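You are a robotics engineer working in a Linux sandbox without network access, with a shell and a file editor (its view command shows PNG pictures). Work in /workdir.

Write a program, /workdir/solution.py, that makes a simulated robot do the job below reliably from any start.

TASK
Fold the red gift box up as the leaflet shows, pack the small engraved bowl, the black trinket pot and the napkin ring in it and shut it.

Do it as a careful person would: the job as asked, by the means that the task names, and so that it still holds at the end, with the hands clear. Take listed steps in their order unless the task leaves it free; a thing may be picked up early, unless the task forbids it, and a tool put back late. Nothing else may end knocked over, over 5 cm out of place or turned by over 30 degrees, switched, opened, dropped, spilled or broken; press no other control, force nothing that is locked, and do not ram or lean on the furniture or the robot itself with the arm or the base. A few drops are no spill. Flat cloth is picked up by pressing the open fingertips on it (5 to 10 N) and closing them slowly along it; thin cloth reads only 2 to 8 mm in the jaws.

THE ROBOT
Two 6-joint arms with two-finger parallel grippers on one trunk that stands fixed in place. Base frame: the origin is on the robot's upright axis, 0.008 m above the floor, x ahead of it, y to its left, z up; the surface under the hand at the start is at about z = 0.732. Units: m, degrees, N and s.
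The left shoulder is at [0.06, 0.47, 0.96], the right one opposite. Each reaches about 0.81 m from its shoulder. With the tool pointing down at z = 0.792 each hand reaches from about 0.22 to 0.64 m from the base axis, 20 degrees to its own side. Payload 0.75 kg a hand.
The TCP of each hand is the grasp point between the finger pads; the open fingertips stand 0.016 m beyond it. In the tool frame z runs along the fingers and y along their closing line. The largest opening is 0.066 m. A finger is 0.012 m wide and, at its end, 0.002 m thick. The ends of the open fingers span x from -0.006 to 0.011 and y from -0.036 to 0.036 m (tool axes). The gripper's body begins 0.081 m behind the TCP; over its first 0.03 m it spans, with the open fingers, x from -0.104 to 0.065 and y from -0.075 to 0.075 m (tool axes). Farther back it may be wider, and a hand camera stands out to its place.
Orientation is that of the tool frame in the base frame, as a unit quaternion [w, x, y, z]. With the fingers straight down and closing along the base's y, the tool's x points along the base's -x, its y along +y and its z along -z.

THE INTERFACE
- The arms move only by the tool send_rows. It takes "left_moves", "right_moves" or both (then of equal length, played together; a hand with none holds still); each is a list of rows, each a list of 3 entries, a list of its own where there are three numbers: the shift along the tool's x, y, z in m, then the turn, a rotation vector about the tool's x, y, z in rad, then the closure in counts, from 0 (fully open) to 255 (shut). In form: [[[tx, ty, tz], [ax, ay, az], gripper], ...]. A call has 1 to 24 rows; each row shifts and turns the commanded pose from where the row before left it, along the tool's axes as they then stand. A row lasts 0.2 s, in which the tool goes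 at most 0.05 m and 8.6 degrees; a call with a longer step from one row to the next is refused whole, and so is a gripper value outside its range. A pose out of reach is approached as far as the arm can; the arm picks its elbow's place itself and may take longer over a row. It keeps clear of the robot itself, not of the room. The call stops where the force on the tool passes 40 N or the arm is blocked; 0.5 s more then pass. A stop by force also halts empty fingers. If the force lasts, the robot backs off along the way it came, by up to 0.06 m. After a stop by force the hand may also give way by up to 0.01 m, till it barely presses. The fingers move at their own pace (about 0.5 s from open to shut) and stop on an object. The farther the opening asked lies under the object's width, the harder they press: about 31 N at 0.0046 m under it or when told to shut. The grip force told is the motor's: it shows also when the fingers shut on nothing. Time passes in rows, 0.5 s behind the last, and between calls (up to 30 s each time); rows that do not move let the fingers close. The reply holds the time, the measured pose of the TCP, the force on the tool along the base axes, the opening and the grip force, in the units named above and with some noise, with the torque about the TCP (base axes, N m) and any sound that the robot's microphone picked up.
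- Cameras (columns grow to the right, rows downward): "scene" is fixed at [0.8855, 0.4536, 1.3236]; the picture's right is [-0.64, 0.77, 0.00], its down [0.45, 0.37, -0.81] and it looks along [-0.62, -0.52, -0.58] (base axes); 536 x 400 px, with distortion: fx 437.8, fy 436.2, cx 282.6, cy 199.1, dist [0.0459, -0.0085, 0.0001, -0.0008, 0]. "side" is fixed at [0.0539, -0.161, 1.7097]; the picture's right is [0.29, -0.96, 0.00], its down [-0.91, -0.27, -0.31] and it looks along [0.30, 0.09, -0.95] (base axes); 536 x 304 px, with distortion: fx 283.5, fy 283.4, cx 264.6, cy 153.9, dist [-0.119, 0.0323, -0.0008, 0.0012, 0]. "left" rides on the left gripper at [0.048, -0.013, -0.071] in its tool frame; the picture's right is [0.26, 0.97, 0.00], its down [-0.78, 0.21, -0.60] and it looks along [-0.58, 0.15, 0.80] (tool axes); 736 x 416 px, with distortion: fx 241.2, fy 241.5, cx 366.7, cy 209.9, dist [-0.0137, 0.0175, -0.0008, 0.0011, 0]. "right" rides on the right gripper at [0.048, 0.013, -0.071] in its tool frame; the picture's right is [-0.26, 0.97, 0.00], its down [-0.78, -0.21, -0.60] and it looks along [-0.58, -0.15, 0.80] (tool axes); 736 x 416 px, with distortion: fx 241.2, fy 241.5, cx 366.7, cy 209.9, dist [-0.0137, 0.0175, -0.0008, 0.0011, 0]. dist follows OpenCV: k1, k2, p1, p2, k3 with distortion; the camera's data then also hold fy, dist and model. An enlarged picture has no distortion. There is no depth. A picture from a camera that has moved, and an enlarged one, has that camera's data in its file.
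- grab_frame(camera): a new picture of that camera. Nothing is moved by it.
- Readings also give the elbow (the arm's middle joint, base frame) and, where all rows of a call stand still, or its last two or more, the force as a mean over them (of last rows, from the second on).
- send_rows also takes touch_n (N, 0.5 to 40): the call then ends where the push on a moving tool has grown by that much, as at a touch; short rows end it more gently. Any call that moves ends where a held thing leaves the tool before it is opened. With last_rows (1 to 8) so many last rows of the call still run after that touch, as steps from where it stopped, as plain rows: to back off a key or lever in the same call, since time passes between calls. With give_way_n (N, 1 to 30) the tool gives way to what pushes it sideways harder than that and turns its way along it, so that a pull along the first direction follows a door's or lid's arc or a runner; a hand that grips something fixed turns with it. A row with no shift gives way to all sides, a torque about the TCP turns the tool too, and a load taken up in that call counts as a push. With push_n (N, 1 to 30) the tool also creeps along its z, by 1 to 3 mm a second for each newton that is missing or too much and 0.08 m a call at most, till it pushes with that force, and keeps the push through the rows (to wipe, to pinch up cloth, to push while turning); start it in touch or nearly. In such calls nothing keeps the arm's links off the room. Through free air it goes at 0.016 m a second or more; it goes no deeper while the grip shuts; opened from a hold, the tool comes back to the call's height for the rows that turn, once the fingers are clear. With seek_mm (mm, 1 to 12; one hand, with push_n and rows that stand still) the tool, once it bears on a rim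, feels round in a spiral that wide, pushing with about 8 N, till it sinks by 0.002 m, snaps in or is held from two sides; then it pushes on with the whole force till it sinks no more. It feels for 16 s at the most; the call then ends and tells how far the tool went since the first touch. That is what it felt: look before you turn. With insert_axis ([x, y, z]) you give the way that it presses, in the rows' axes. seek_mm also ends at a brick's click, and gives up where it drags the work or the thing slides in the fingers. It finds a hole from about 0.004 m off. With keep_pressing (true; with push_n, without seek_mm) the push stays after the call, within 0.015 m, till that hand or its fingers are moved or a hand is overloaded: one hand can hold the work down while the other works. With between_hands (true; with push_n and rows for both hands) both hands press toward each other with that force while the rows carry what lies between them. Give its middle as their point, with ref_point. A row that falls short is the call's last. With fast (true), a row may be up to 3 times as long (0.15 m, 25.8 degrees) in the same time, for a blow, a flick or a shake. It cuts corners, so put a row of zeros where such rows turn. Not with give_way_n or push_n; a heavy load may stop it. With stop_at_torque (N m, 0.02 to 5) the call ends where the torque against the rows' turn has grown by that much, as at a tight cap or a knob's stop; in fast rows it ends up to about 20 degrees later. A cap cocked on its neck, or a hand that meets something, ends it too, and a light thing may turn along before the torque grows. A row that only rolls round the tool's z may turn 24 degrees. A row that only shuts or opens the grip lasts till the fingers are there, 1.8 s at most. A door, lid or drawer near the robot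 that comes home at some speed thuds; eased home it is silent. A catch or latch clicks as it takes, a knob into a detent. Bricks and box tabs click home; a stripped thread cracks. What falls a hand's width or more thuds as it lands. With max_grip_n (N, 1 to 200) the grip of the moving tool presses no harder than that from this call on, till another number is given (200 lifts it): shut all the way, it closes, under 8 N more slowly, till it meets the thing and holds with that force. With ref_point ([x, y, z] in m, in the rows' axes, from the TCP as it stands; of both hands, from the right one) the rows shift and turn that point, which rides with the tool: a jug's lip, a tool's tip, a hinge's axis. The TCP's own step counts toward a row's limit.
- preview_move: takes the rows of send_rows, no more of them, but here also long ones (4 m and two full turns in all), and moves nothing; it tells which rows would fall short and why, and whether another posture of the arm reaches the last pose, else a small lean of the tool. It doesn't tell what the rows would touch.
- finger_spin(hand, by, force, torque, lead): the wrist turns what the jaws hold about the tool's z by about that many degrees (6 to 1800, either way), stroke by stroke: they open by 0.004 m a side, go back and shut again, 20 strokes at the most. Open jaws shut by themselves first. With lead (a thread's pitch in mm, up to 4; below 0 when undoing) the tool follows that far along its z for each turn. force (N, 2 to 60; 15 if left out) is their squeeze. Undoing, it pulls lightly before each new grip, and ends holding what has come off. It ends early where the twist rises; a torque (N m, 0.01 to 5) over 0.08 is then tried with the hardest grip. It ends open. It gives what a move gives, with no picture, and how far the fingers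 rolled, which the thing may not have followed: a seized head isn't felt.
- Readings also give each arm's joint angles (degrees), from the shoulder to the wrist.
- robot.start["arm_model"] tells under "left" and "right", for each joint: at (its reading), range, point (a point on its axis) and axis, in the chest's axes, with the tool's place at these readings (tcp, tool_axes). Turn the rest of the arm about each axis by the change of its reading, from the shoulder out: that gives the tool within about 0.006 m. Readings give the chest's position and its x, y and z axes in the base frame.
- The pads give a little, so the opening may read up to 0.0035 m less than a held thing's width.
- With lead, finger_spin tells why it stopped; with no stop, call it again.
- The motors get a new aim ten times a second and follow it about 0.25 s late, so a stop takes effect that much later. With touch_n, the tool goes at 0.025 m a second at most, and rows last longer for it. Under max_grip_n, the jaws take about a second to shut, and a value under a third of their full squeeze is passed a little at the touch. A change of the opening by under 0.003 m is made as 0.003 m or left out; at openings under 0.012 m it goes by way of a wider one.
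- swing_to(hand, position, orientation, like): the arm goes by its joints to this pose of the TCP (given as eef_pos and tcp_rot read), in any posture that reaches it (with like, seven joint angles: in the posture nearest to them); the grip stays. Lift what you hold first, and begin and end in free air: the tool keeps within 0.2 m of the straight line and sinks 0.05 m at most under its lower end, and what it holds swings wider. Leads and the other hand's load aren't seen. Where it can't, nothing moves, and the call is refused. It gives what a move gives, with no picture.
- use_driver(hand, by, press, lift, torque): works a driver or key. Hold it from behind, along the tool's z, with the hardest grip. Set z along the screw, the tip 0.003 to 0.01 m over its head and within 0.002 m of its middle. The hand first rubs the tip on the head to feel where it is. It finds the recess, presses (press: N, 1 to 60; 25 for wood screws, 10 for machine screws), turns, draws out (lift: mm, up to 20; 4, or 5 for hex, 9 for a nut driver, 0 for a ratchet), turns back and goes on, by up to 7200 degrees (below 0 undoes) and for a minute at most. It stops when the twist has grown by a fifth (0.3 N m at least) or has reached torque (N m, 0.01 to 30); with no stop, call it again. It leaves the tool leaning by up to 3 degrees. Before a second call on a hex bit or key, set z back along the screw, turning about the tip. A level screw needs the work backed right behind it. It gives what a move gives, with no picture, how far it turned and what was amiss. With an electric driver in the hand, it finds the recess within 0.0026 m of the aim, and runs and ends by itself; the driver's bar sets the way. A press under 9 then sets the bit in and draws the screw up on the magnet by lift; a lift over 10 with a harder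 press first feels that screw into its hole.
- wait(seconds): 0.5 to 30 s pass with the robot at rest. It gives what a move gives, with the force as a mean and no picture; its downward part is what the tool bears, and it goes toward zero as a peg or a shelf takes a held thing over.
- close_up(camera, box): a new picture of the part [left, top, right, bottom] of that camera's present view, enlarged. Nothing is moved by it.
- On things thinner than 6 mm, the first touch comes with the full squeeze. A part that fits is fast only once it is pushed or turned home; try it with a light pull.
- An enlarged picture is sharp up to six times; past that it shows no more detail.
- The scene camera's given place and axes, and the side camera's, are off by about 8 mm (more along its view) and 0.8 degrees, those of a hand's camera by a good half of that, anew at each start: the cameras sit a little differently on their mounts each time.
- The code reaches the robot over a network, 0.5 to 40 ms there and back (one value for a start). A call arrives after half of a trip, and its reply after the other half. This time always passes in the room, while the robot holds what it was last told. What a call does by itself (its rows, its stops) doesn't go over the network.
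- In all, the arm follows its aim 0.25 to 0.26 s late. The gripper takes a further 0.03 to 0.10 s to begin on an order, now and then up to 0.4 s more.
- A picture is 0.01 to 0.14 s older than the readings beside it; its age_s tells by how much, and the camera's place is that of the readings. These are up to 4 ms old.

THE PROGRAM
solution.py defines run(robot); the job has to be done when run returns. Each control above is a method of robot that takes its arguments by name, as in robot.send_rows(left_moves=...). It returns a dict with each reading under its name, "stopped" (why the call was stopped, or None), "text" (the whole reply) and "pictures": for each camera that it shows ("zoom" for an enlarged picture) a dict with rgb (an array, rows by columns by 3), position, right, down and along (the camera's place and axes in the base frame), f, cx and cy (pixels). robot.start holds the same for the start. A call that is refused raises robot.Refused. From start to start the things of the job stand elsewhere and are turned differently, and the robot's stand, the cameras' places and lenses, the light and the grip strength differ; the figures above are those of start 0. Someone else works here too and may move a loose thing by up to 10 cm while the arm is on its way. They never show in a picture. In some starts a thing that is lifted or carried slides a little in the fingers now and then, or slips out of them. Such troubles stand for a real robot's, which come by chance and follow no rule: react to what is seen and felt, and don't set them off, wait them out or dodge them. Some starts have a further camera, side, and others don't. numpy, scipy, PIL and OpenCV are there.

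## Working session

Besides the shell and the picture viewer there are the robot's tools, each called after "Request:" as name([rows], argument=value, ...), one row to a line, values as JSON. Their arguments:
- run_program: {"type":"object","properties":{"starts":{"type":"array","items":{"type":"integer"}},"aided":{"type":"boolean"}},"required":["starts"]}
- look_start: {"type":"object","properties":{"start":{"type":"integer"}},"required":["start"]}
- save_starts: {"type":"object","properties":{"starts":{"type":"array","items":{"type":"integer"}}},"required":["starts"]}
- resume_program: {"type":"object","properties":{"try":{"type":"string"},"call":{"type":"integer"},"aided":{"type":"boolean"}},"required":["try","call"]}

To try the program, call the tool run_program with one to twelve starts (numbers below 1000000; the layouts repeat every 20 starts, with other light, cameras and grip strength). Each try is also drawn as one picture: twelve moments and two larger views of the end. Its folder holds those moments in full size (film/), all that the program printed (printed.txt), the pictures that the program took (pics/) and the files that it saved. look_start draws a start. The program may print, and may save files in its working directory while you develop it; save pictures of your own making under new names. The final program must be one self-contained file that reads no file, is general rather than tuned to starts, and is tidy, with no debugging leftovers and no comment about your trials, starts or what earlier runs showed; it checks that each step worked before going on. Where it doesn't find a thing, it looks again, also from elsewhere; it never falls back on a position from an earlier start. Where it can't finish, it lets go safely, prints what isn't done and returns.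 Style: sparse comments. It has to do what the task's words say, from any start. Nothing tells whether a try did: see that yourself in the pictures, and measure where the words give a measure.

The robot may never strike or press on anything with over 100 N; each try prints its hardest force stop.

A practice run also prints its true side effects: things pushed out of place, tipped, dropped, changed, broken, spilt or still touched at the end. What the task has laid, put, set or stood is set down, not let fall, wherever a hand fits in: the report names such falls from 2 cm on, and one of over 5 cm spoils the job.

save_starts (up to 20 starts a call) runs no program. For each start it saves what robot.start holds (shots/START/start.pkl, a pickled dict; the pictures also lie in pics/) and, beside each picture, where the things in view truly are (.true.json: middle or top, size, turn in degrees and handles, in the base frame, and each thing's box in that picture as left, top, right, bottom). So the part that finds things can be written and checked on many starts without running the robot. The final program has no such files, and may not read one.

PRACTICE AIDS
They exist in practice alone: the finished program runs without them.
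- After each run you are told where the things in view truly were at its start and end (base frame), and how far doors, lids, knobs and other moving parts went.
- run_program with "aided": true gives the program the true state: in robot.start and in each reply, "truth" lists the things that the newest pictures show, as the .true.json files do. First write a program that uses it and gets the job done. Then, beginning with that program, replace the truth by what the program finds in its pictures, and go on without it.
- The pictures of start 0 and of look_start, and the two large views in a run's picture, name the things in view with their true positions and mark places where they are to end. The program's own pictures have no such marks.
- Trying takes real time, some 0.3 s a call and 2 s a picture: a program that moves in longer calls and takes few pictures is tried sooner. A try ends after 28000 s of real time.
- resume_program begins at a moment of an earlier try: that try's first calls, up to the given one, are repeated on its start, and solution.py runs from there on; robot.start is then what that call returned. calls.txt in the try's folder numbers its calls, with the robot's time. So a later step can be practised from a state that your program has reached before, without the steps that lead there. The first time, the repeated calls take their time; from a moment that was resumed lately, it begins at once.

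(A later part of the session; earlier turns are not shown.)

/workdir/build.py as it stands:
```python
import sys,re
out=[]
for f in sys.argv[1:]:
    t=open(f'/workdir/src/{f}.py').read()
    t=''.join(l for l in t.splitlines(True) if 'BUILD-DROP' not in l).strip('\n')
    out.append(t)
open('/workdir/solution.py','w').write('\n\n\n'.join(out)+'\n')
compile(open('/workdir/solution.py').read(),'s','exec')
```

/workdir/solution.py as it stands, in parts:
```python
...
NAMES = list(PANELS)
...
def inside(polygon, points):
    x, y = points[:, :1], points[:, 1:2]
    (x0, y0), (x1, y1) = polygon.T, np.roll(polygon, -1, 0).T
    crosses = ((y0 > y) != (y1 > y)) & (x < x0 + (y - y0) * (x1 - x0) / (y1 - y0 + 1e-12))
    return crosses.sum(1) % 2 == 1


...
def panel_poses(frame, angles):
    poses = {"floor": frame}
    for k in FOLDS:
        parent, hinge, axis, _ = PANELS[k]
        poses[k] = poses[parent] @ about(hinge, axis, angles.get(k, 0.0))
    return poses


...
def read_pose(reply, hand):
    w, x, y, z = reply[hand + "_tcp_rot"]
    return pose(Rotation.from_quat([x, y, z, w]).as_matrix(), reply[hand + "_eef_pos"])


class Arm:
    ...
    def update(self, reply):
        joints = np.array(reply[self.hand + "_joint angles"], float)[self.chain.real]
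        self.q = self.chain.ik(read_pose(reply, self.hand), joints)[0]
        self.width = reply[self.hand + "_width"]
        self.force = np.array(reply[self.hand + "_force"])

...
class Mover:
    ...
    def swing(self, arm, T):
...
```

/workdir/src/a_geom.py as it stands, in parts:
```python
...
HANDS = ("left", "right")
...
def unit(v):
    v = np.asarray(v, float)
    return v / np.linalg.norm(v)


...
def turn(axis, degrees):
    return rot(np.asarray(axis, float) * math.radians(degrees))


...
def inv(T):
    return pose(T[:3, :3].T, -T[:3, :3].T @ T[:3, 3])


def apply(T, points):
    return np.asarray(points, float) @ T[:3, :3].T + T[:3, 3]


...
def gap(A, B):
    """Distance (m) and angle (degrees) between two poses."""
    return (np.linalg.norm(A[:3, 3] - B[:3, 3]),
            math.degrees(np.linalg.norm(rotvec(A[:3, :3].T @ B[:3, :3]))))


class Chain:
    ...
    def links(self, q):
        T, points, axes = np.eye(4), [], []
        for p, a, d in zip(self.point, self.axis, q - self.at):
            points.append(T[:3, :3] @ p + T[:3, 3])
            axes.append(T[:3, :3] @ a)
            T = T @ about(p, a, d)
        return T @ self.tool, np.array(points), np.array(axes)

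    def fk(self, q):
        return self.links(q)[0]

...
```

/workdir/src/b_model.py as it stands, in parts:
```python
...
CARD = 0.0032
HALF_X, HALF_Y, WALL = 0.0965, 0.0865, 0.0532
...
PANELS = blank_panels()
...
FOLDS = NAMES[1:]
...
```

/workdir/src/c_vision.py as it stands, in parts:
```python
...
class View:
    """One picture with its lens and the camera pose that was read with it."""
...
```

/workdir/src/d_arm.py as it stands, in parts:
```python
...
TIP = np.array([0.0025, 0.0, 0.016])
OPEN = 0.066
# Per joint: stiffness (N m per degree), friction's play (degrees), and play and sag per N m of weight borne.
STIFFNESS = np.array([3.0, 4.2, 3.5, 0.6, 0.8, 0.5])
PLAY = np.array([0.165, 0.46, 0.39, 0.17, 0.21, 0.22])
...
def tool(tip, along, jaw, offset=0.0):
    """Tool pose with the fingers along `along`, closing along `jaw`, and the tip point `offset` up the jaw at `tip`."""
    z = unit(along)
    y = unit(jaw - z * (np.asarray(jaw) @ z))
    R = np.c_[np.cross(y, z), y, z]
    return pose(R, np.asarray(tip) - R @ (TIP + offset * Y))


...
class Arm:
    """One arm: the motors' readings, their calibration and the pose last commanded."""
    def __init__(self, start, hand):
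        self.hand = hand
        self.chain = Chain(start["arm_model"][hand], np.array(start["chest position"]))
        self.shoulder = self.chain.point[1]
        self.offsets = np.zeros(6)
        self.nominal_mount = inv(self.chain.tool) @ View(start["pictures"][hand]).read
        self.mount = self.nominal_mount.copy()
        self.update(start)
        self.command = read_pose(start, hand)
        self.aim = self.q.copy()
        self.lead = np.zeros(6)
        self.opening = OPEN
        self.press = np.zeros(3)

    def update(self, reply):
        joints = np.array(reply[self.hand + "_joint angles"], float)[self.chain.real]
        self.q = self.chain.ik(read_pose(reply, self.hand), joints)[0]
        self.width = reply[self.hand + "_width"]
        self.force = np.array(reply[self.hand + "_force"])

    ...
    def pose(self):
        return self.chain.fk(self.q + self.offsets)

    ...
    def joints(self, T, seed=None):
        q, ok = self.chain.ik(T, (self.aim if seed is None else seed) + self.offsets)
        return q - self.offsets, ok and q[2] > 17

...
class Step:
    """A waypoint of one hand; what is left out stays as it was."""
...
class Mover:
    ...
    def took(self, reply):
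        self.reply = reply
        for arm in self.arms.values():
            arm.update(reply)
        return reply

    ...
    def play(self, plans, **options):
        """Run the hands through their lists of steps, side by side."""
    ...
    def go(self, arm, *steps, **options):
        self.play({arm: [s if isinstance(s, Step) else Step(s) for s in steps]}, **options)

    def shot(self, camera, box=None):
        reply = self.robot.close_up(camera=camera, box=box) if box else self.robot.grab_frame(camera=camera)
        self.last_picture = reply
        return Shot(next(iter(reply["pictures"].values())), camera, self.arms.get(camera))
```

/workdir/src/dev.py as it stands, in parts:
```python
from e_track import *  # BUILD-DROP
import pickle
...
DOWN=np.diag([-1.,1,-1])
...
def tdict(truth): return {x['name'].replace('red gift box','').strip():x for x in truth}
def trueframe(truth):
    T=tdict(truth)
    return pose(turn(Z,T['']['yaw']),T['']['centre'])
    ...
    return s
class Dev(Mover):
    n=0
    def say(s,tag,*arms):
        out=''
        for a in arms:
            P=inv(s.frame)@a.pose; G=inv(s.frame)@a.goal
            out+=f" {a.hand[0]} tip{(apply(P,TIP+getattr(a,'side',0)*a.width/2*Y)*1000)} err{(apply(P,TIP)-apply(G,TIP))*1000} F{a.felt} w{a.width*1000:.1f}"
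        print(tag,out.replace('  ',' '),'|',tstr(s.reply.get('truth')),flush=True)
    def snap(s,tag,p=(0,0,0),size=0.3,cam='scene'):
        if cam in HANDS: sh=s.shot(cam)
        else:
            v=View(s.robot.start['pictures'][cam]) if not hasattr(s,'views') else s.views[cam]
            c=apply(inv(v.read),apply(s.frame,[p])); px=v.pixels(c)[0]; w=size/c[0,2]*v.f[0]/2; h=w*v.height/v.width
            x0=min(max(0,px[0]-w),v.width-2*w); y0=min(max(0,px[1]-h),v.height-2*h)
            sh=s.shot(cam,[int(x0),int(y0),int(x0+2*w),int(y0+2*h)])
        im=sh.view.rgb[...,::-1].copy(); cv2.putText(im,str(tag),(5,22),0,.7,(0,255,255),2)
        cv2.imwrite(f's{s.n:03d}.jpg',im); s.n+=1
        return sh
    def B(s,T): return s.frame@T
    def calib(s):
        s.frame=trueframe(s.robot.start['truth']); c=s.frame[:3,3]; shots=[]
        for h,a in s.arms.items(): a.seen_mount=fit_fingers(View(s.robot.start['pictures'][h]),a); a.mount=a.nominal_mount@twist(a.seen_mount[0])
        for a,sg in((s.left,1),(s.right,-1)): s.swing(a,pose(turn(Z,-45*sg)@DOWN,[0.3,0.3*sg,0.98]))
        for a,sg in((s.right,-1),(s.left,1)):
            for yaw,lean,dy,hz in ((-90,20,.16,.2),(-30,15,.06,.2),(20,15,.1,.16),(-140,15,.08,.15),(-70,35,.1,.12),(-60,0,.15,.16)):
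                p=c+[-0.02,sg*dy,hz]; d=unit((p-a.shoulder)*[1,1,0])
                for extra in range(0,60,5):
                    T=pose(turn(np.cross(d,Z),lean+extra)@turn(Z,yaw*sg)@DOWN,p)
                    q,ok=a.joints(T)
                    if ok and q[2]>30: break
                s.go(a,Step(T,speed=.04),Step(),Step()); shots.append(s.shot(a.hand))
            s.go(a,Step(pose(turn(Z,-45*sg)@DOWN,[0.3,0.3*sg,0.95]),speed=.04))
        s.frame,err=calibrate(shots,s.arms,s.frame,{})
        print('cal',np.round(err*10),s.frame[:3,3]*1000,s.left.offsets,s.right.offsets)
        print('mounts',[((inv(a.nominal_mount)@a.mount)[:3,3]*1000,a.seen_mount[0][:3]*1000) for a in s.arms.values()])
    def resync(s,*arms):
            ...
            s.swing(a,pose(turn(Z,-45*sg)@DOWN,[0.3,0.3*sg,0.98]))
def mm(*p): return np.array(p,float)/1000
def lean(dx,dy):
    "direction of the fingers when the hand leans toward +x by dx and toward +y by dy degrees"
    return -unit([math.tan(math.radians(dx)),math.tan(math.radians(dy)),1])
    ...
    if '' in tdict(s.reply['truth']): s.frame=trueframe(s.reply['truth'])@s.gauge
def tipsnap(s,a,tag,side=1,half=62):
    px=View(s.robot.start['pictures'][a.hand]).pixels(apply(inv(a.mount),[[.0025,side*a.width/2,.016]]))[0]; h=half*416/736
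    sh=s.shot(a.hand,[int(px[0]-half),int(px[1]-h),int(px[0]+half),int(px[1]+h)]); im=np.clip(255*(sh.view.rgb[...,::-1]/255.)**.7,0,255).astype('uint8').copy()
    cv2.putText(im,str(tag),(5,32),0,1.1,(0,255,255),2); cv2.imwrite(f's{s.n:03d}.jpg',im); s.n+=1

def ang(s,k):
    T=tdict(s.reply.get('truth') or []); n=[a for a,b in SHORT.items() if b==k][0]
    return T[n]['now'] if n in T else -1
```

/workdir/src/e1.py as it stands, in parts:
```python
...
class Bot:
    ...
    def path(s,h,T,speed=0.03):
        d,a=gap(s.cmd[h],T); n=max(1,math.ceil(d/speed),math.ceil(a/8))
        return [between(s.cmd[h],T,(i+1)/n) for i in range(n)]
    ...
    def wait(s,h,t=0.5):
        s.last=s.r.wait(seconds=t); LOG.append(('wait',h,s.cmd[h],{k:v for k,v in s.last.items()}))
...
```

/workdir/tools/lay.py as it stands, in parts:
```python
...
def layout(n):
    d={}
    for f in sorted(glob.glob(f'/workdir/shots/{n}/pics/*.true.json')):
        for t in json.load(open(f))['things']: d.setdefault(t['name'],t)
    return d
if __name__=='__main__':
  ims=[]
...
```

```bash
cd /workdir
cat > /tmp/t.py <<'EOF'
import sys; sys.path.insert(0,'/workdir/tools')
from lay import *
d=pickle.load(open('/workdir/shots/11/start.pkl','rb'))
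for h in HANDS:
    a=Arm(d,h); print(h,a.chain.range.tolist(),a.q,a.shoulder*1000)
    sg=1 if h=='left' else -1
    for p in ((.3,.0),(.45,.05),(.3,.2),(.45,.25)):
        out=[]
        for jaw in (X,Y,-X,-Y):
            T=tool([p[0],p[1]*sg,.76],-Z,jaw); best=None
            for r in(-120,0,120):
                q=np.array([a.q[0],20,70,0,80,r]); q,ok=a.joints(T,q)
                if ok: best=q
            out.append(None if best is None else int(best[5]))
        print(p,out,best)
for n in range(20):
    d=layout(n); print(n,[(int(d[k]['centre'][0]*1000),int(d[k]['centre'][1]*1000),int(d[k]['size'][0]*1000),int(d[k]['size'][2]*1000),d[k]['tilt']) for k in('small engraved bowl','black trinket pot','napkin ring') if k in d])
EOF
python3 /tmp/t.py
```

```text
left [[-175.0, 175.0], [-104.0, 70.0], [2.0, 178.0], [-175.0, 175.0], [-105.0, 126.0], [-175.0, 175.0]] [ 63.4  37.3  37.7   0.1 106.   63.4] [ 59.9 470.  959.8]
(0.3, 0.0) [-26, 62, 152, -116] [  63.2   47.7   70.4   -0.    61.8 -116.8]
(0.45, 0.05) [-42, 46, 136, -132] [  47.3   58.    49.9   -0.    72.  -132.7]
(0.3, 0.2) [-41, 47, 137, -131] [  48.6   23.4  118.4   -0.    38.2 -131.4]
(0.45, 0.25) [-60, 29, 119, -150] [  29.6   34.6   96.5   -0.    48.9 -150.5]
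right [[-175.0, 175.0], [-104.0, 70.0], [2.0, 178.0], [-175.0, 175.0], [-105.0, 126.0], [-175.0, 175.0]] [ 22.  -15.  121.3  -0.1  74.1  22. ] [  59.9 -470.   959.8]
(0.3, 0.0) [152, 62, -26, -116] [  63.2   47.8   70.4   -0.    61.8 -116.8]
(0.45, 0.05) [136, 46, -42, -132] [  47.3   58.    50.    -0.    72.  -132.7]
(0.3, 0.2) [137, 47, -41, -131] [  48.7   23.4  118.4   -0.1   38.2 -131.3]
(0.45, 0.25) [119, 29, -60, -150] [  29.6   34.6   96.5   -0.    48.9 -150.4]
0 [(301, -364, 55, 26, 0), (313, -259, 53, 23, 0), (485, -270, 43, 23, 0)]
1 [(317, -110, 57, 25, 0), (453, -38, 47, 25, 0), (551, -142, 43, 23, 0)]
2 [(276, -232, 56, 25, 0), (346, -168, 54, 25, 0), (534, -166, 45, 25, 0)]
3 [(287, -183, 62, 24, 0), (549, -193, 46, 23, 0), (323, -278, 42, 23, 0)]
4 [(299, -177, 59, 24, 0), (413, -122, 48, 22, 0), (620, -77, 47, 23, 0)]
5 [(328, -196, 58, 24, 0), (518, -184, 50, 23, 0), (526, -94, 46, 25, 0)]
6 [(375, -149, 57, 25, 0), (471, -169, 52, 22, 0), (579, -65, 42, 24, 0)]
7 [(379, -136, 61, 23, 0), (472, -154, 46, 23, 0), (607, -96, 49, 23, 0)]
8 [(288, -184, 56, 24, 0), (497, -210, 50, 22, 0), (376, -235, 45, 26, 0)]
9 [(384, -183, 57, 24, 0), (457, -283, 50, 23, 0), (514, -188, 49, 24, 0)]
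10 [(274, -149, 54, 25, 0), (416, -207, 54, 24, 0), (535, -49, 47, 23, 0)]
11 [(322, -313, 61, 23, 0), (232, -185, 48, 22, 0), (500, -292, 45, 23, 0)]
12 [(304, -256, 55, 25, 0), (556, -155, 52, 25, 0), (416, -265, 46, 23, 0)]
13 [(269, -174, 54, 23, 0), (421, -197, 51, 23, 0), (528, -121, 43, 23, 0)]
14 [(596, -129, 55, 23, 0), (297, -114, 47, 24, 0), (470, -234, 43, 23, 0)]
15 [(390, -323, 61, 23, 0), (539, -315, 54, 24, 0), (541, -225, 44, 25, 0)]
16 [(309, -200, 62, 23, 0), (556, -229, 49, 25, 0), (494, -62, 48, 26, 0)]
17 [(280, -258, 59, 25, 0), (314, -156, 51, 23, 0), (606, -182, 46, 26, 0)]
18 [(333, -304, 54, 22, 0), (314, -172, 54, 24, 0), (423, -162, 46, 25, 0)]
19 [(463, -5, 54, 23, 0), (371, -173, 51, 23, 0), (316, -88, 47, 23, 0)]
```

```bash
cd /workdir && cat > src/g_hands.py <<'EOF'
from e_track import *  # BUILD-DROP


def mm(*p):
    return np.array(p, float) / 1000


def leaning(dx, dy):
    """Direction of the fingers when the hand leans toward +x by dx and toward +y by dy degrees."""
    return -unit([math.tan(math.radians(dx)), math.tan(math.radians(dy)), 1])


def shifted(T, by):
    return pose(None, by) @ T


def tip_corners(T, opening):
    return apply(T, [[x, y * opening / 2, TIP[2]] for x in (-0.0025, 0.0075) for y in (1, -1)])


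class Hands(Mover):
    """Moves that touch the box. `frame` and `angles` say where it lies and how it is folded."""

    def side(self, arm):
        return 1 if arm is self.left else -1

    def other(self, arm):
        return self.right if arm is self.left else self.left

    def height(self, arm):
        """Of the lowest fingertip corner above the middle of the floor's card."""
        return tip_corners(arm.pose, arm.width)[:, 2].min() - self.frame[2, 3]

    def tool(self, tip, lean, jaw, offset=0.0):
        """A hand's pose from figures in the box's frame; `tip` places the lowest corner of a fingertip."""
        T = tool(tip, leaning(*lean), jaw, offset)
        return self.frame @ shifted(T, 0.005 * T[:3, 0] * np.clip(10 * T[2, 0], -1, 1))

    def push(self, *force):
        return self.frame[:3, :3] @ np.array(force, float)

    def travel(self, arm, T, opening=None, clear=0.09):
        """Rise to `clear` above the table, cross over, and come down on T."""
        def raised(P):
            return shifted(P, Z * max(0.0, self.frame[2, 3] + clear - tip_corners(P, OPEN)[:, 2].min()))
        a, b = raised(arm.goal), raised(T)
        first = arm.joints(a)[0]
        ends = [arm.joints(b, np.r_[first[:3], 0, 70, roll]) for roll in (-120, 0, 120)]
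        last = min(ends, key=lambda end: (not end[1], abs(end[0][5] - first[5])))[0]
        count = math.ceil(max(gap(a, b)[0] / 0.04, np.abs(last - first).max() / 6, 1))
        steps = [Step(a, speed=0.03, force=np.zeros(3))]
        for s in np.arange(1, count + 1) / count:
            R = arm.chain.fk(first + s * (last - first) + arm.offsets)[:3, :3]
            wrist = (1 - s) * apply(a, -WRIST * Z) + s * apply(b, -WRIST * Z)
            steps.append(Step(pose(R, wrist + WRIST * R[:, 2]), opening, speed=0.045))
        self.go(arm, *steps, Step(T, speed=0.02), Step())

    def park(self, arm):
        s = self.side(arm)
        self.travel(arm, tool([0.3, 0.33 * s, self.frame[2, 3] + 0.2], -Z, turn(Z, 45 * s) @ (-s * X)), clear=0.15)

    def land(self, arm, level, force):
        """Lower the fingertip onto what lies at `level` and press on it."""
        goal = shifted(arm.goal, Z * (self.frame[2, 3] + level - tip_corners(arm.goal, arm.opening)[:, 2].min()))
        self.go(arm, Step(goal, speed=0.004), Step(force=-0.5 * force * Z), Step(force=-force * Z), Step())
        for extra in (3, 6, 9):
            if self.height(arm) < level + 0.0012:
                break
            self.go(arm, Step(force=-(force + extra) * Z))

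    def hold(self, arm, point, lean, force=18):
        """Pin the card to the table with the shut fingers."""
        self.travel(arm, self.tool(mm(*point, 12), lean, -self.side(arm) * X), 0.0)
        self.land(arm, CARD / 2, force)
        arm.weight = arm.press.copy()

    def let_go(self, arm):
        """Take the force off where the hand stands, so that it drags nothing, and lift it."""
        self.go(arm, Step(arm.pose, force=0.4 * arm.press * Z), Step(shifted(arm.pose, 0.004 * Z), force=np.zeros(3)),
                Step(shifted(arm.pose, 0.02 * Z), speed=0.008))

    def braced(self, arm, steps):
        """Run one hand's steps while the other, which holds the card, meets their sideways force."""
        holder = self.other(arm)
        counter = [Step(force=None if s.force is None else holder.weight - 0.7 * s.force * [1, 1, 0]) for s in steps]
        self.play({arm: steps, holder: counter})

    def lift_flap(self, arm, name, across, length, top=45, lean=0):
        """Catch the edge of a flap that lies flat with one fingertip, and raise it by friction."""
        _, hinge, axis, _ = PANELS[name]
        out = np.cross(Z, axis)
        jaw = self.jaw_for(arm, out)

        def at(radius, angle, up=0.0):
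            tip = hinge + across * np.abs(axis) + radius * (turn(axis, angle) @ out) + (up - 0.001) * Z
            return self.tool(tip, 5 * out[:2] + lean * np.abs(axis[:2]), jaw, OPEN / 2 * (jaw @ out))

        def inward(angle):
            return -7 * self.push(*turn(axis, angle) @ out)

        self.travel(arm, at(length + 0.005, 0, 0.01), OPEN)
        self.land(arm, -CARD / 2, 3)
        self.braced(arm, [Step(at(length, 0, -0.001), force=inward(0) + 0.7 * arm.press, speed=0.001), Step()])
        self.note("edge", arm)
        self.braced(arm, [Step(at(length, a), force=inward(a), speed=0.004) for a in np.linspace(0, top, 7)[1:]])
        self.note("lifted", arm)
        self.braced(arm, [Step(at(length + 0.006, top), force=np.zeros(3), speed=0.002),
                          Step(at(length + 0.014, top), speed=0.005)])

    def jaw_for(self, arm, out):
        """Closing direction across a flap's edge that keeps the bulky side of the hand from the other hand."""
        return -self.side(arm) * X if abs(out[0]) > 0.5 else Y

    def sweep_flap(self, arm, name, across, length, start, top, lean=0, strength=5):
        """Push a flap that stands at `start` degrees from outside with one finger's pad, up and over to `top`."""
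        _, hinge, axis, _ = PANELS[name]
        out = np.cross(Z, axis)
        jaw, lean = self.jaw_for(arm, out), 5 * out[:2] + lean * np.abs(axis[:2])

        def at(angle, off=0.0):
            R = turn(axis, angle)
            edge = R @ (length * out - (CARD / 2 + off) * Z)
            tip = edge - 0.01 * R @ out if angle > 80 else edge - 0.01 * Z
            tip[2] = max(tip[2], 0.001)
            return self.tool(hinge + across * np.abs(axis) + tip, lean, jaw, OPEN / 2 * (jaw @ out))

        self.travel(arm, shifted(at(start), 0.01 * self.push(*out)), OPEN, clear=max(0.07, length + 0.02))
        angles = np.linspace(start, top, math.ceil((top - start) / 10) + 1)
        self.braced(arm, [Step(at(a), force=strength * a / 140 * self.push(*turn(axis, a) @ Z) * [1, 1, a > 90],
                               speed=0.006) for a in angles] + [Step()])
        return [at(a, 0.002) for a in angles[::-1]]
EOF
python3 - <<'EOF'
p='/workdir/src/d_arm.py'; t=open(p).read()
t=t.replace("OPEN = 0.066\n","OPEN = 0.066\nWRIST = 0.2\n").replace("        self.press = np.zeros(3)\n","        self.press = np.zeros(3)\n        self.weight = np.zeros(3)\n",1)
open(p,'w').write(t)
p='/workdir/src/dev.py'; t=open(p).read()
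t=t.replace("from e_track import *","from g_hands import *").replace("class Dev(Mover):","class Dev(Hands):")
t=t.replace('''def mm(*p): return np.array(p,float)/1000\n''','')
t=t[:t.index("def lean(dx,dy)")]+t[t.index("def tipsnap"):]
t=t.replace("    def B(s,T)",'''    def note(s,tag,*arms): s.say(tag,*arms)
    def see(s):
        T=tdict(s.reply['truth'])
        if '' in T:
            s.frame=s.gauge@trueframe(s.reply['truth']); s.frame[2,3]=s.z0
        for k,x in T.items():
            if k in LONG: s.angles[LONG[k]]=x['now']
    def keep(s,name):
        d={k:v for k,v in s.__dict__.items() if k not in('robot','last_picture','reply')}; d['truth']=s.reply.get('truth')
        pickle.dump(d,open(name+'.pkl','wb')); print('KEEP',name,s.robot.calls)
    def B(s,T)''')
t=t.replace("        print('mounts'","        s.gauge=s.frame@inv(trueframe(s.robot.start['truth'])); s.z0=s.frame[2,3]; s.angles={k:0. for k in FOLDS}; s.views={k:View(p) for k,p in s.robot.start['pictures'].items()}\n        #print('mounts'")
t=t.replace("View(s.robot.start['pictures'][a.hand]).pixels","s.views[a.hand].pixels")
t+='''
LONG={'front wall':'front','wall top':'top','inner wall':'inner','back wall':'back','lid':'lid','lid flap':'tuck','left side':'near_side','right side':'far_side','left front ear':'near_front_ear','right front ear':'far_front_ear','left back ear':'near_back_ear','right back ear':'far_back_ear','left lid wing':'near_wing','right lid wing':'far_wing'}
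class Counted:
    def __init__(s,r,n=0): s.r=r; s.calls=n; s.start=r.start; s.Refused=r.Refused
    def __getattr__(s,k):
        f=getattr(s.r,k)
        def g(**a): s.calls+=1; return f(**a)
        return g
def begin(robot,path=None,n=0,cls=None):
    cls=cls or Dev
    if not path:
        s=cls(Counted(robot)); s.calib(); return s
    import glob,io
    class U(pickle.Unpickler):
        def find_class(_,m,k): return globals()[k] if k in globals() and 'numpy' not in m else super().find_class(m,k)
    s=cls.__new__(cls); s.__dict__.update(U(open(glob.glob('/workdir/runs/'+path+'.pkl')[0],'rb')).load()); s.robot=Counted(robot,n); s.reply=dict(robot.start); s.reply.setdefault('truth',s.truth); s.n=0
    return s
import sys,types
_m=types.ModuleType(__name__); _m.__dict__.update(globals()); sys.modules[__name__]=_m
'''
open(p,'w').write(t)
EOF
cat > src/x.py <<'EOF'
def drag(s,arm,x,y,yaw,at=(0,40)):
    goal=pose(turn(Z,yaw),[x,y,s.frame[2,3]]); f0=s.frame.copy()
    P=s.tool(mm(*at,12),(0,0),-s.side(arm)*X); s.travel(arm,P,OPEN); s.land(arm,CARD/2,10); rel=inv(f0)@arm.goal
    d=(goal@rel)[:3,3]-arm.goal[:3,3]
    s.go(arm,Step(force=arm.press+3*unit(d)),Step(goal@rel,speed=.008),Step()); s.say('drag',arm); s.let_go(arm); s.see()
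def dwell(s,t,k):
    s.took(s.robot.wait(seconds=t)); print('dwell',t,ang(s,k))
def run(robot):
    s=begin(robot); L,R=s.left,s.right; s.shot('side'); s.reply=s.last_picture; s.see()
    drag(s,L,.395,.07,0,(-20,70)); s.say('moved'); drag(s,L,.395,.07,0); s.say('moved'); s.park(L); s.keep('a')
    s.hold(R,(40,-45),(0,-28)); s.see(); s.say('hold',R); L.side=1
    s.lift_flap(L,'near_side',.03,WALL); s.see(); s.say('set')
    back=s.sweep_flap(L,'near_side',.03,WALL,max(8,s.angles['near_side']-3),150); s.say('top',L,R); s.snap('top',size=.5)
    for t in (0,5,10,30,30):
        if t: dwell(s,t,'nS')
        s.braced(L,[Step(T,force=np.zeros(3),speed=.01) for T in back[:-4]]); s.say(f'back{t}')
        s.braced(L,[Step(T,speed=.01) for T in back[-5::-1]]+[Step(force=[2,0,-4])])
    s.braced(L,[Step(T,force=np.zeros(3),speed=.01) for T in back[:-4]]); s.snap('end',size=.5)
    s.park(L); s.let_go(R); s.park(R); s.see(); s.say('end'); s.keep('b')
EOF
python3 build.py a_geom b_model c_vision d_arm e_track g_hands dev x
```

```text
(no output)
```

Request:
run_program(starts=[11], aided=true)

```text
start 11: the program crashed; ended at 71 s after 41 calls; force stops 0; side effects: none; picture: runs/029_start11/film.png
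truly, at the start (base frame, m): red gift box middle [0.422, 0.003, 0.742], turned -14.0 degrees; small engraved bowl middle [0.322, -0.313, 0.752], turned -149.0 degrees; red gift box inside top [0.422, 0.005, 0.744], turned -14.0 degrees; black trinket pot middle [0.232, -0.185, 0.752], turned -84.0 degrees; napkin ring middle [0.5, -0.292, 0.753], turned -84.0 degrees; red gift box left side middle [0.303, 0.034, 0.742], turned to 0.0 degrees (shut 90.0, open 0.0); red gift box left front ear middle [0.275, -0.075, 0.742], turned to -0.0 degrees (shut 90.0, open 0.0); red gift box inner wall middle [0.379, -0.164, 0.742], turned to -0.0 degrees (shut 90.0, open 0.0); red gift box left back ear middle [0.331, 0.143, 0.742], turned to 0.0 degrees (shut 90.0, open 0.0); red gift box front wall middle [0.394, -0.106, 0.742], turned to -0.0 degrees (shut 90.0, open 0.0); red gift box wall top middle [0.387, -0.135, 0.742], turned to -0.0 degrees (shut 90.0, open 0.0); red gift box back wall middle [0.45, 0.113, 0.742], turned to -0.0 degrees (shut 90.0, open 0.0); red gift box left lid wing middle [0.368, 0.249, 0.742], turned to 0.0 degrees (shut 90.0, open 0.0); red gift box right front ear middle [0.513, -0.136, 0.742], turned to -0.0 degrees (shut 90.0, open 0.0); red gift box right side middle [0.541, -0.027, 0.742], turned to 0.0 degrees (shut 90.0, open 0.0); red gift box lid middle [0.477, 0.218, 0.742], turned to 0.0 degrees (shut 90.0, open 0.0)
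truly, at the end (base frame, m): red gift box middle [0.382, 0.073, 0.742], turned -12.0 degrees; small engraved bowl middle [0.322, -0.313, 0.752], turned -149.0 degrees; red gift box inside top [0.382, 0.074, 0.744], turned -12.0 degrees; black trinket pot middle [0.232, -0.185, 0.752], turned -84.0 degrees; napkin ring middle [0.5, -0.292, 0.753], turned -84.0 degrees; red gift box left lid wing middle [0.32, 0.316, 0.742], turned to 0.0 degrees (shut 90.0, open 0.0); red gift box left back ear middle [0.286, 0.209, 0.742], turned to 0.0 degrees (shut 90.0, open 0.0); red gift box lid middle [0.429, 0.289, 0.742], turned to 0.0 degrees (shut 90.0, open 0.0); red gift box lid flap middle [0.451, 0.39, 0.742], turned to 0.0 degrees (shut 90.0, open 0.0); red gift box back wall middle [0.406, 0.183, 0.742], turned to -0.0 degrees (shut 90.0, open 0.0); red gift box inner wall middle [0.345, -0.096, 0.742], turned to 0.0 degrees (shut 90.0, open 0.0); red gift box wall top middle [0.351, -0.067, 0.742], turned to 0.0 degrees (shut 90.0, open 0.0); red gift box left side middle [0.261, 0.099, 0.742], turned to 0.0 degrees (shut 90.0, open 0.0); red gift box right lid wing middle [0.54, 0.268, 0.742], turned to 0.0 degrees (shut 90.0, open 0.0); red gift box front wall middle [0.358, -0.038, 0.742], turned to 0.0 degrees (shut 90.0, open 0.0); red gift box left front ear middle [0.238, -0.011, 0.742], turned to 0.0 degrees (shut 90.0, open 0.0)
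truly, parts that move: red gift box left side turns from 90 (shut) to 0 (open) degrees: 0 at the start, 0 to 0 on the way, 0 at the end; red gift box left front ear turns from 90 (shut) to 0 (open) degrees: -0 at the start, -0 to -0 on the way, 0 at the end; red gift box inner wall turns from 90 (shut) to 0 (open) degrees: -0 at the start, -0 to -0 on the way, 0 at the end; red gift box left back ear turns from 90 (shut) to 0 (open) degrees: 0 at the start, 0 to 0 on the way, 0 at the end; red gift box front wall turns from 90 (shut) to 0 (open) degrees: -0 at the start, -0 to -0 on the way, 0 at the end; red gift box wall top turns from 90 (shut) to 0 (open) degrees: -0 at the start, -0 to -0 on the way, 0 at the end; red gift box back wall turns from 90 (shut) to 0 (open) degrees: -0 at the start, -0 to -0 on the way, -0 at the end; red gift box left lid wing turns from 90 (shut) to 0 (open) degrees: 0 at the start, 0 to 0 on the way, 0 at the end
cal [3. 4. 4. 5. 2. 3. 3. 3. 4. 4. 5. 3.] [426.7   5.2 741. ] [-1.2  0.  -0.1  2.4  0.1 -2.8] [ 0.5 -0.1  0.3 -0.3 -2.5  0.1]
drag  l tip[-86.9 120.4  2. ] err[-3.8 2.4 0.4] F[-0.7 1.1 -9. ] w65.9 |  box[391, 53, 742] y-13 t0
moved  |  box[391, 54, 742] y-13 t0
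drag  l tip[-19.1 53.3  2. ] err[-6.1 1.1 0.4] F[ 0.1 1. -8.2] w65.9 |  box[382, 73, 742] y-12 t0
moved  |  box[382, 73, 742] y-12 t0
Traceback (most recent call last):
  File "solution.py", line 816, in run
    drag(s,L,.395,.07,0,(-20,70)); s.say('moved'); drag(s,L,.395,.07,0); s.say('moved'); s.park(L); s.keep('a')
                                                                                                    ~~~~~~^^^^^
  File "solution.py", line 752, in keep
    pickle.dump(d,open(name+'.pkl','wb')); print('KEEP',name,s.robot.calls)
    ~~~~~~~~~~~^^^^^^^^^^^^^^^^^^^^^^^^^^
_pickle.PicklingError: Can't pickle <class '<run_path>.Arm'>: import of module '<run_path>' failed
```

```bash
cd /workdir && python3 - <<'EOF'
p='/workdir/src/dev.py'; t=open(p).read()
t=t[:t.index("def begin(")]+'''def freeze(o):
    if type(o).__name__ in('Arm','Chain','View','Shot'): return ('OBJ',type(o).__name__,freeze(o.__dict__))
    if isinstance(o,dict): return {k:freeze(v) for k,v in o.items()}
    return o
def thaw(o):
    if isinstance(o,tuple) and len(o)==3 and isinstance(o[0],str) and o[0]=='OBJ':
        c=globals()[o[1]]; x=c.__new__(c); x.__dict__.update(thaw(o[2])); return x
    if isinstance(o,dict): return {k:thaw(v) for k,v in o.items()}
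    return o
def begin(robot,path=None,n=0,cls=None):
    cls=cls or Dev
    if not path:
        s=cls(Counted(robot)); s.calib(); return s
    import glob
    s=cls.__new__(cls); s.__dict__.update(thaw(pickle.load(open(glob.glob('/workdir/runs/'+path+'.pkl')[0],'rb')))); s.robot=Counted(robot,n); s.reply=dict(robot.start); s.reply.setdefault('truth',s.truth); s.n=0
    s.left,s.right=s.arms['left'],s.arms['right']
    return s
'''
t=t.replace("pickle.dump(d,open","pickle.dump(freeze(d),open").replace("'last_picture','reply')","'last_picture','reply','left','right')")
open(p,'w').write(t)
p='/workdir/src/g_hands.py'; t=open(p).read()
t=t.replace('''    def braced(self''','''    def reaching(self, arm, tips, least=0):
        """Poses of the shut hand on these points, leaning toward its shoulder as far as the farthest needs."""
        home = unit((arm.shoulder - np.mean(tips, 0)) * [1, 1, 0])
        for lean in range(least, 46, 3):
            along = -turn(np.cross(Z, home), lean) @ Z
            poses = [tool(tip, along, np.cross(Z, home)) for tip in tips]
            poses = [shifted(T, 0.005 * T[:3, 0] * np.clip(10 * T[2, 0], -1, 1)) for T in poses]
            if all(np.linalg.norm(apply(T, -WRIST * Z) - arm.shoulder) < REACH for T in poses):
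                break
        return poses

    def drag(self, goal):
        """Slide the card to `goal` under the fingertips of both hands."""
        ends = {}
        for arm, places in ((self.left, [(0, 220), (60, 220), (60, 112), (120, 112)]),
                            (self.right, [(0, -112), (60, -112), (120, -112)])):
            tips = [[apply(F, mm(*p, 12)) for F in (self.frame, goal)] for p in places]
            tips = next((t for t in tips if min(t[0][0], t[1][0]) > 0.3), tips[-1])
            ends[arm] = self.reaching(arm, tips)
            self.travel(arm, ends[arm][0], 0.0)
        for arm in ends:
            self.land(arm, CARD / 2, 8)
        plans = {}
        for arm, (a, b) in ends.items():
            way = b[:3, 3] - a[:3, 3]
            plans[arm] = [Step(force=arm.press + 2 * way / max(0.02, np.linalg.norm(way))),
                          Step(shifted(arm.goal, way), speed=0.008), Step()]
        self.play(plans)
        self.note("drag", *ends)
        self.play({arm: self.lifting(arm) for arm in ends})

    def braced(self''')
t=t.replace('''    def let_go(self, arm):
        """Take the force off where the hand stands, so that it drags nothing, and lift it."""
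        self.go(arm, Step(arm.pose, force=0.4 * arm.press * Z), Step(shifted(arm.pose, 0.004 * Z), force=np.zeros(3)),
                Step(shifted(arm.pose, 0.02 * Z), speed=0.008))
''','''    def lifting(self, arm):
        """Steps that take the force off where the hand stands, so that it drags nothing, and lift it."""
        return [Step(arm.pose, force=0.4 * arm.press * Z), Step(shifted(arm.pose, 0.004 * Z), force=np.zeros(3)),
                Step(shifted(arm.pose, 0.02 * Z), speed=0.008)]

    def let_go(self, arm):
        self.go(arm, *self.lifting(arm))
''')
open(p,'w').write(t)
p='/workdir/src/d_arm.py'; t=open(p).read()
t=t.replace("WRIST = 0.2\n","WRIST, REACH = 0.2, 0.56\n")
open(p,'w').write(t)
p='/workdir/src/x.py'; t=open(p).read()
t=t[t.index("def dwell"):]
t=t.replace("drag(s,L,.395,.07,0,(-20,70)); s.say('moved'); drag(s,L,.395,.07,0); s.say('moved');","drag(s,.395,.07,0);")
t='''def drag(s,x,y,yaw):
    s.drag(s.gauge@pose(turn(Z,yaw),[x,y,0])@pose(None,Z*(inv(s.gauge)@s.frame)[2,3])); s.see(); s.say('moved')
'''+t
open(p,'w').write(t)
EOF
python3 - <<'EOF'
import sys; sys.path.insert(0,'/workdir/src')
from dev import *
d=pickle.load(open('/workdir/shots/11/start.pkl','rb')); a=Arm(d,'left'); T,p,ax=a.chain.links(a.q); print(apply(inv(T),p)*1000)
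EOF
python3 build.py a_geom b_model c_vision d_arm e_track g_hands dev x
```

```text
[[ 229.2  459.2  137.4]
 [ 229.6  459.9   89.3]
 [ 128.9  257.9 -117.1]
 [  42.9   85.9 -172.2]
 [  -0.1   -0.  -199.8]
 [   0.    -0.1  -95. ]]
```

Request:
run_program(starts=[11], aided=true)

```text
start 11: the program crashed; ended at 46 s after 31 calls; force stops 0; side effects: none; picture: runs/030_start11/film.png
truly, at the start (base frame, m): red gift box middle [0.422, 0.003, 0.742], turned -14.0 degrees; small engraved bowl middle [0.322, -0.313, 0.752], turned -149.0 degrees; red gift box inside top [0.422, 0.005, 0.744], turned -14.0 degrees; black trinket pot middle [0.232, -0.185, 0.752], turned -84.0 degrees; napkin ring middle [0.5, -0.292, 0.753], turned -84.0 degrees; red gift box left side middle [0.303, 0.034, 0.742], turned to 0.0 degrees (shut 90.0, open 0.0); red gift box left front ear middle [0.275, -0.075, 0.742], turned to -0.0 degrees (shut 90.0, open 0.0); red gift box inner wall middle [0.379, -0.164, 0.742], turned to -0.0 degrees (shut 90.0, open 0.0); red gift box left back ear middle [0.331, 0.143, 0.742], turned to 0.0 degrees (shut 90.0, open 0.0); red gift box front wall middle [0.394, -0.106, 0.742], turned to -0.0 degrees (shut 90.0, open 0.0); red gift box wall top middle [0.387, -0.135, 0.742], turned to -0.0 degrees (shut 90.0, open 0.0); red gift box back wall middle [0.45, 0.113, 0.742], turned to -0.0 degrees (shut 90.0, open 0.0); red gift box left lid wing middle [0.368, 0.249, 0.742], turned to 0.0 degrees (shut 90.0, open 0.0); red gift box right front ear middle [0.513, -0.136, 0.742], turned to -0.0 degrees (shut 90.0, open 0.0); red gift box right side middle [0.541, -0.027, 0.742], turned to 0.0 degrees (shut 90.0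, open 0.0); red gift box lid middle [0.477, 0.218, 0.742], turned to 0.0 degrees (shut 90.0, open 0.0)
truly, at the end (base frame, m): red gift box middle [0.422, 0.003, 0.742], turned -14.0 degrees; small engraved bowl middle [0.322, -0.313, 0.752], turned -149.0 degrees; red gift box inside top [0.422, 0.005, 0.744], turned -14.0 degrees; black trinket pot middle [0.232, -0.185, 0.752], turned -84.0 degrees; napkin ring middle [0.5, -0.292, 0.753], turned -84.0 degrees; red gift box left lid wing middle [0.368, 0.249, 0.742], turned to 0.0 degrees (shut 90.0, open 0.0); red gift box inner wall middle [0.379, -0.164, 0.742], turned to -0.0 degrees (shut 90.0, open 0.0); red gift box left back ear middle [0.331, 0.143, 0.742], turned to 0.0 degrees (shut 90.0, open 0.0); red gift box wall top middle [0.387, -0.135, 0.742], turned to -0.0 degrees (shut 90.0, open 0.0); red gift box lid middle [0.477, 0.218, 0.742], turned to 0.0 degrees (shut 90.0, open 0.0); red gift box lid flap middle [0.502, 0.318, 0.742], turned to 0.0 degrees (shut 90.0, open 0.0); red gift box front wall middle [0.394, -0.106, 0.742], turned to -0.0 degrees (shut 90.0, open 0.0); red gift box left front ear middle [0.275, -0.075, 0.742], turned to -0.0 degrees (shut 90.0, open 0.0); red gift box back wall middle [0.45, 0.113, 0.742], turned to -0.0 degrees (shut 90.0, open 0.0); red gift box left side middle [0.303, 0.034, 0.742], turned to 0.0 degrees (shut 90.0, open 0.0); red gift box right front ear middle [0.513, -0.136, 0.742], turned to -0.0 degrees (shut 90.0, open 0.0)
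truly, parts that move: red gift box left side turns from 90 (shut) to 0 (open) degrees: 0 at the start, 0 to 0 on the way, 0 at the end; red gift box left front ear turns from 90 (shut) to 0 (open) degrees: -0 at the start, -0 to -0 on the way, -0 at the end; red gift box inner wall turns from 90 (shut) to 0 (open) degrees: -0 at the start, -0 to -0 on the way, -0 at the end; red gift box left back ear turns from 90 (shut) to 0 (open) degrees: 0 at the start, 0 to 0 on the way, 0 at the end; red gift box front wall turns from 90 (shut) to 0 (open) degrees: -0 at the start, -0 to -0 on the way, -0 at the end; red gift box wall top turns from 90 (shut) to 0 (open) degrees: -0 at the start, -0 to -0 on the way, -0 at the end; red gift box back wall turns from 90 (shut) to 0 (open) degrees: -0 at the start, -0 to -0 on the way, -0 at the end; red gift box left lid wing turns from 90 (shut) to 0 (open) degrees: 0 at the start, 0 to 0 on the way, 0 at the end
cal [4. 5. 4. 5. 2. 2. 2. 4. 4. 4. 3. 3.] [425.5   4.4 741.3] [-1.1 -0.1 -0.   2.4  0.1 -2.6] [ 0.5 -0.3  0.6 -0.3 -2.6  0.1]
Traceback (most recent call last):
  File "solution.py", line 853, in run
    drag(s,.395,.07,0); s.park(L); s.keep('a')
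    ~~~~^^^^^^^^^^^^^^
  File "solution.py", line 848, in drag
    s.drag(s.gauge@pose(turn(Z,yaw),[x,y,0])@pose(None,Z*(inv(s.gauge)@s.frame)[2,3])); s.see(); s.say('moved')
    ~~~~~~^^^^^^^^^^^^^^^^^^^^^^^^^^^^^^^^^^^^^^^^^^^^^^^^^^^^^^^^^^^^^^^^^^^^^^^^^^^^
  File "solution.py", line 682, in drag
    self.travel(arm, ends[arm][0], 0.0)
    ~~~~~~~~~~~^^^^^^^^^^^^^^^^^^^^^^^^
  File "solution.py", line 634, in travel
    self.go(arm, *steps, Step(T, speed=0.02), Step())
    ~~~~~~~^^^^^^^^^^^^^^^^^^^^^^^^^^^^^^^^^^^^^^^^^^
  File "solution.py", line 387, in go
    self.play({arm: [s if isinstance(s, Step) else Step(s) for s in steps]}, **options)
    ~~~~~~~~~^^^^^^^^^^^^^^^^^^^^^^^^^^^^^^^^^^^^^^^^^^^^^^^^^^^^^^^^^^^^^^^^^^^^^^^^^^
  File "solution.py", line 370, in play
    commands[arm] = arm.lead_to(between(a, b, s), arm.press)
                    ~~~~~~~~~~~^^^^^^^^^^^^^^^^^^^^^^^^^^^^^
  File "solution.py", line 308, in lead_to
    raise Failed(f"the {self.hand} arm can't reach {np.round(T[:3, 3], 3)}")
<run_path>.Failed: the left arm can't reach [0.5 0.2 0.8]
```

```bash
cd /workdir && cat > tools/dry.py <<'EOF'
"dry run of solution.py against a perfect robot; prints clearances per call group"
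import sys,json,glob,pickle,traceback; sys.path.insert(0,'/workdir/tools')
import numpy as np
from scipy.spatial import cKDTree
from scipy.spatial.transform import Rotation
G={'__name__':'sol'}; exec(compile(open('/workdir/solution.py').read(),'solution.py','exec'),G)
for k in 'pose apply inv turn X Y Z PANELS NAMES panel_poses inside Failed'.split(): globals()[k]=G[k]
def layout(n):
    d={}
    for f in sorted(glob.glob(f'/workdir/shots/{n}/pics/*.true.json')):
        for t in json.load(open(f))['things']: d.setdefault(t['name'],t)
    return d
def boxpts(x,y,z,st=8):
    g=np.stack(np.meshgrid(*[np.linspace(a,b,max(2,int((b-a)/st)+1)) for a,b in(x,y,z)],indexing='ij'),-1); m=np.ones(g.shape[:3],bool); m[1:-1,1:-1,1:-1]=0; return g[m]/1000
BODY=np.vstack([boxpts((-20,20),(-75,75),(-111,-81)),boxpts((-104,-55),(-22,22),(-130,-88)),boxpts((-60,-20),(-22,22),(-130,-110)),boxpts((35,65),(-28,28),(-95,-65)),boxpts((-30,30),(-30,30),(-220,-111))])
FING=np.array([[x,y,16-d] for d in np.r_[0:45:3,45:98:6] for e in[min(d,45)] for x in np.linspace(-2.5-.34*e,7.5+.2*e,4) for y in(.1*e,1.85+.445*e)])/1000
def fingers(w): f=FING+[0,w/2,0]; return np.vstack([f,f*[1,-1,1]])
def panelpts(k):
    o=PANELS[k][3]; lo,hi=o.min(0),o.max(0); g=np.stack(np.meshgrid(np.arange(lo[0],hi[0],.005),np.arange(lo[1],hi[1],.005)),-1).reshape(-1,2); g=g[inside(o,g)]
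    e=np.vstack([np.linspace(a,b,int(np.linalg.norm(b-a)/.003)+2) for a,b in zip(o,np.roll(o,-1,0))]); g=np.vstack([g,e]); return np.c_[g,np.zeros(len(g))]
PP={k:panelpts(k) for k in NAMES}
class Mock:
    class Refused(Exception): pass
    def __init__(m,n):
        m.start=pickle.load(open(f'/workdir/shots/{n}/start.pkl','rb')); m.lay=layout(n); m.start['truth']=list(m.lay.values()); m.log={}; m.dry=True; m.rows=0
    def reply(m):
        r={'stopped':None,'text':'','truth':[],'pictures':{}}
        for h,a in m.s.arms.items():
            T=a.chain.fk(a.aim); x,y,z,w=Rotation.from_matrix(T[:3,:3]).as_quat(); q=np.zeros(7); q[a.chain.real]=a.aim
            r.update({h+'_eef_pos':T[:3,3],h+'_tcp_rot':[w,x,y,z],h+'_joint angles':q,h+'_width':max(a.opening,getattr(a,'dry_width',0)),h+'_force':[0,0,0],h+'_grip_force':0})
        return r
    def send_rows(m,**k): m.rows+=max(len(v) for n,v in k.items() if n.endswith('moves')); return m.reply()
    def wait(m,**k): return m.reply()
    def swing_to(m,hand,like,**k):
        a=m.s.arms[hand]; a.aim=np.array(like)[a.chain.real]; return m.reply()
    def check(m):
        s=m.s; st=[f.name for f in traceback.extract_stack() if f.filename=='solution.py']; fr=[f for f in traceback.extract_stack() if f.filename=='solution.py']
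        i=max(j for j,f in enumerate(fr) if f.name not in('lead_to','play','go','braced','travel','land','park','let_go','<listcomp>','<dictcomp>'))
        tag=(getattr(s,'phase',''),fr[i].name,fr[i+1].name if fr[i+1].name in('travel','park') else '')
        L=m.log.setdefault(tag,{}); P={}
        def rec(k,v): L[k]=min(L.get(k,9),v)
        ps=panel_poses(s.frame,s.angles); card=cKDTree(np.vstack([apply(ps[k],PP[k]) for k in NAMES]))
        for h,a in s.arms.items():
            T,pts,_=a.chain.links(a.aim); b=apply(T,BODY); f=apply(T,fingers(a.opening)); P[h]=np.vstack([b,f]); o=np.maximum(P[h]-[.165,9,.83],0)
            rec(h[0]+'plate',np.linalg.norm(o,axis=1).min()); rec(h[0]+'body',min(card.query(b)[0].min(),b[:,2].min()-s.frame[2,3])); rec(h[0]+'fing',card.query(f)[0].min())
            rec(h[0]+'reach',.59-np.linalg.norm(pts[4]-pts[1])); rec(h[0]+'roll',(175-np.abs(a.aim[[3,5]]).max())/1000); rec(h[0]+'pitch',abs(a.aim[4])/1000)
            rec(h[0]+'xmax',-(P[h][:,0]-.36*(P[h][:,2]-s.frame[2,3])).max())
        rec('hands',cKDTree(P['left']).query(P['right'])[0].min())
def dry(n,show=True):
    m=Mock(n); orig=G['Arm'].lead_to; cnt=[0]
    def hook(a,T,f):
        r=orig(a,T,f); cnt[0]+=1
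        if show and cnt[0]%3==0: m.check()
        return r
    G['Arm'].lead_to=hook
    try: G['run'](m)
    except Exception: print(n,traceback.format_exc()[-900:])
    G['Arm'].lead_to=orig
    lim={'plate':30,'body':25,'reach':22,'roll':12,'pitch':15,'ands':30}
    for tag,L in m.log.items():
        out=' '.join(f'{k}={abs(v)*1000:.0f}' if 'xmax' in k else f'{k}={v*1000:.0f}' for k,v in L.items() if v*1000<lim.get(k[1:],-540 if 'xmax' in k else 5 if tag[2] else -1))
        if out: print(n,*tag,':',out)
    print(n,'rows',m.rows)
if __name__=='__main__':
    for n in eval(sys.argv[1]): dry(n,len(sys.argv)<3)
EOF
python3 - <<'EOF'
p='/workdir/src/dev.py'; t=open(p).read()
t=t.replace("    def say(s,tag,*arms):\n","    dry=False\n    def say(s,tag,*arms):\n        if s.dry: return\n")
t=t.replace("cam='scene'):\n","cam='scene'):\n        if s.dry: return\n")
t=t.replace("    def keep(s,name):\n","    def keep(s,name):\n        if s.dry: return\n")
t=t.replace("def tipsnap(s,a,tag,side=1,half=62):\n","def tipsnap(s,a,tag,side=1,half=62):\n    if s.dry: return\n")
t=t.replace("    cls=cls or Dev\n","""    cls=cls or Dev
    if getattr(robot,'dry',False):
        s=robot.s=cls(robot); s.dry=True; s.frame=trueframe(robot.start['truth']); s.gauge=np.eye(4); s.z0=s.frame[2,3]; s.angles={k:0. for k in FOLDS}
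        for a,sg in((s.left,1),(s.right,-1)): s.swing(a,pose(turn(Z,-45*sg)@DOWN,[0.3,0.3*sg,0.95]))
        return s
""")
t=t.replace("s.calib(); return s","s.calib(); s.took(s.robot.wait(seconds=.5)); s.shot('side'); s.reply=dict(s.reply,truth=s.last_picture['truth']); return s")
open(p,'w').write(t)
p='/workdir/src/g_hands.py'; t=open(p).read()
t=t.replace("tool(tip, along, np.cross(Z, home))","tool(tip, along, -self.side(arm) * X)")
t=t.replace("""        self.play({arm: self.lifting(arm) for arm in ends})
""","""        self.play({arm: self.lifting(arm) for arm in ends})
        self.frame = goal
""")
t=t.replace("""                          Step(at(length + 0.014, top), speed=0.005)])
""","""                          Step(at(length + 0.014, top), speed=0.005)])
        self.angles[name] = 0.5 * (top - 10)
""")
t=t.replace("""        return [at(a, 0.002)""","""        self.angles[name] = 85
        return [at(a, 0.002)""")
open(p,'w').write(t)
p='/workdir/src/x.py'; t=open(p).read()
t=t.replace("s.shot('side'); s.reply=s.last_picture; s.see()","")
open(p,'w').write(t)
EOF
cat > b <<'EOF'
#!/bin/sh
cd /workdir && python3 build.py a_geom b_model c_vision d_arm e_track g_hands dev x && python3 tools/dry.py "$@"
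EOF
chmod +x b; ./b [11]
```

```text
11 Traceback (most recent call last):
  File "/workdir/tools/dry.py", line 56, in dry
    try: G['run'](m)
         ~~~~~~~~^^^
  File "solution.py", line 872, in run
    s.braced(L,[Step(T,speed=.01) for T in back[-5::-1]]+[Step(force=[2,0,-4])])
    ~~~~~~~~^^^^^^^^^^^^^^^^^^^^^^^^^^^^^^^^^^^^^^^^^^^^^^^^^^^^^^^^^^^^^^^^^^^^
  File "solution.py", line 698, in braced
    counter = [Step(force=None if s.force is None else holder.weight - 0.7 * s.force * [1, 1, 0]) for s in steps]
                                                                       ~~~~^~~~~~~~~
TypeError: can't multiply sequence by non-int of type 'float'

11  run park : lroll=10
11  hold travel : lroll=10
11  hold  : lroll=10
11  lift_flap travel : lplate=29 lroll=10 rfing=2
11  lift_flap  : lplate=25
11  sweep_flap travel : lplate=22 rfing=2
11  sweep_flap  : lplate=27 hands=19
11  run  : hands=24
11 rows 221
```

```bash
cd /workdir && sed -i 's/turn(Z, 45 \* s) @ (-s \* X))/-s * X)/' src/g_hands.py && sed -i 's/force=\[2,0,-4\]/force=np.array([2,0,-4.])/; s/(40,-45)/(40,-55)/' src/x.py && ./b [11]
```

```text
dwell 5 -1
dwell 10 -1
dwell 30 -1
dwell 30 -1
11  run park : rfing=2
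11  lift_flap travel : lplate=29 rfing=2
11  lift_flap  : lplate=25
11  sweep_flap travel : rfing=2
11  sweep_flap  : lplate=27 hands=19
11  run  : hands=20
11 rows 376
```

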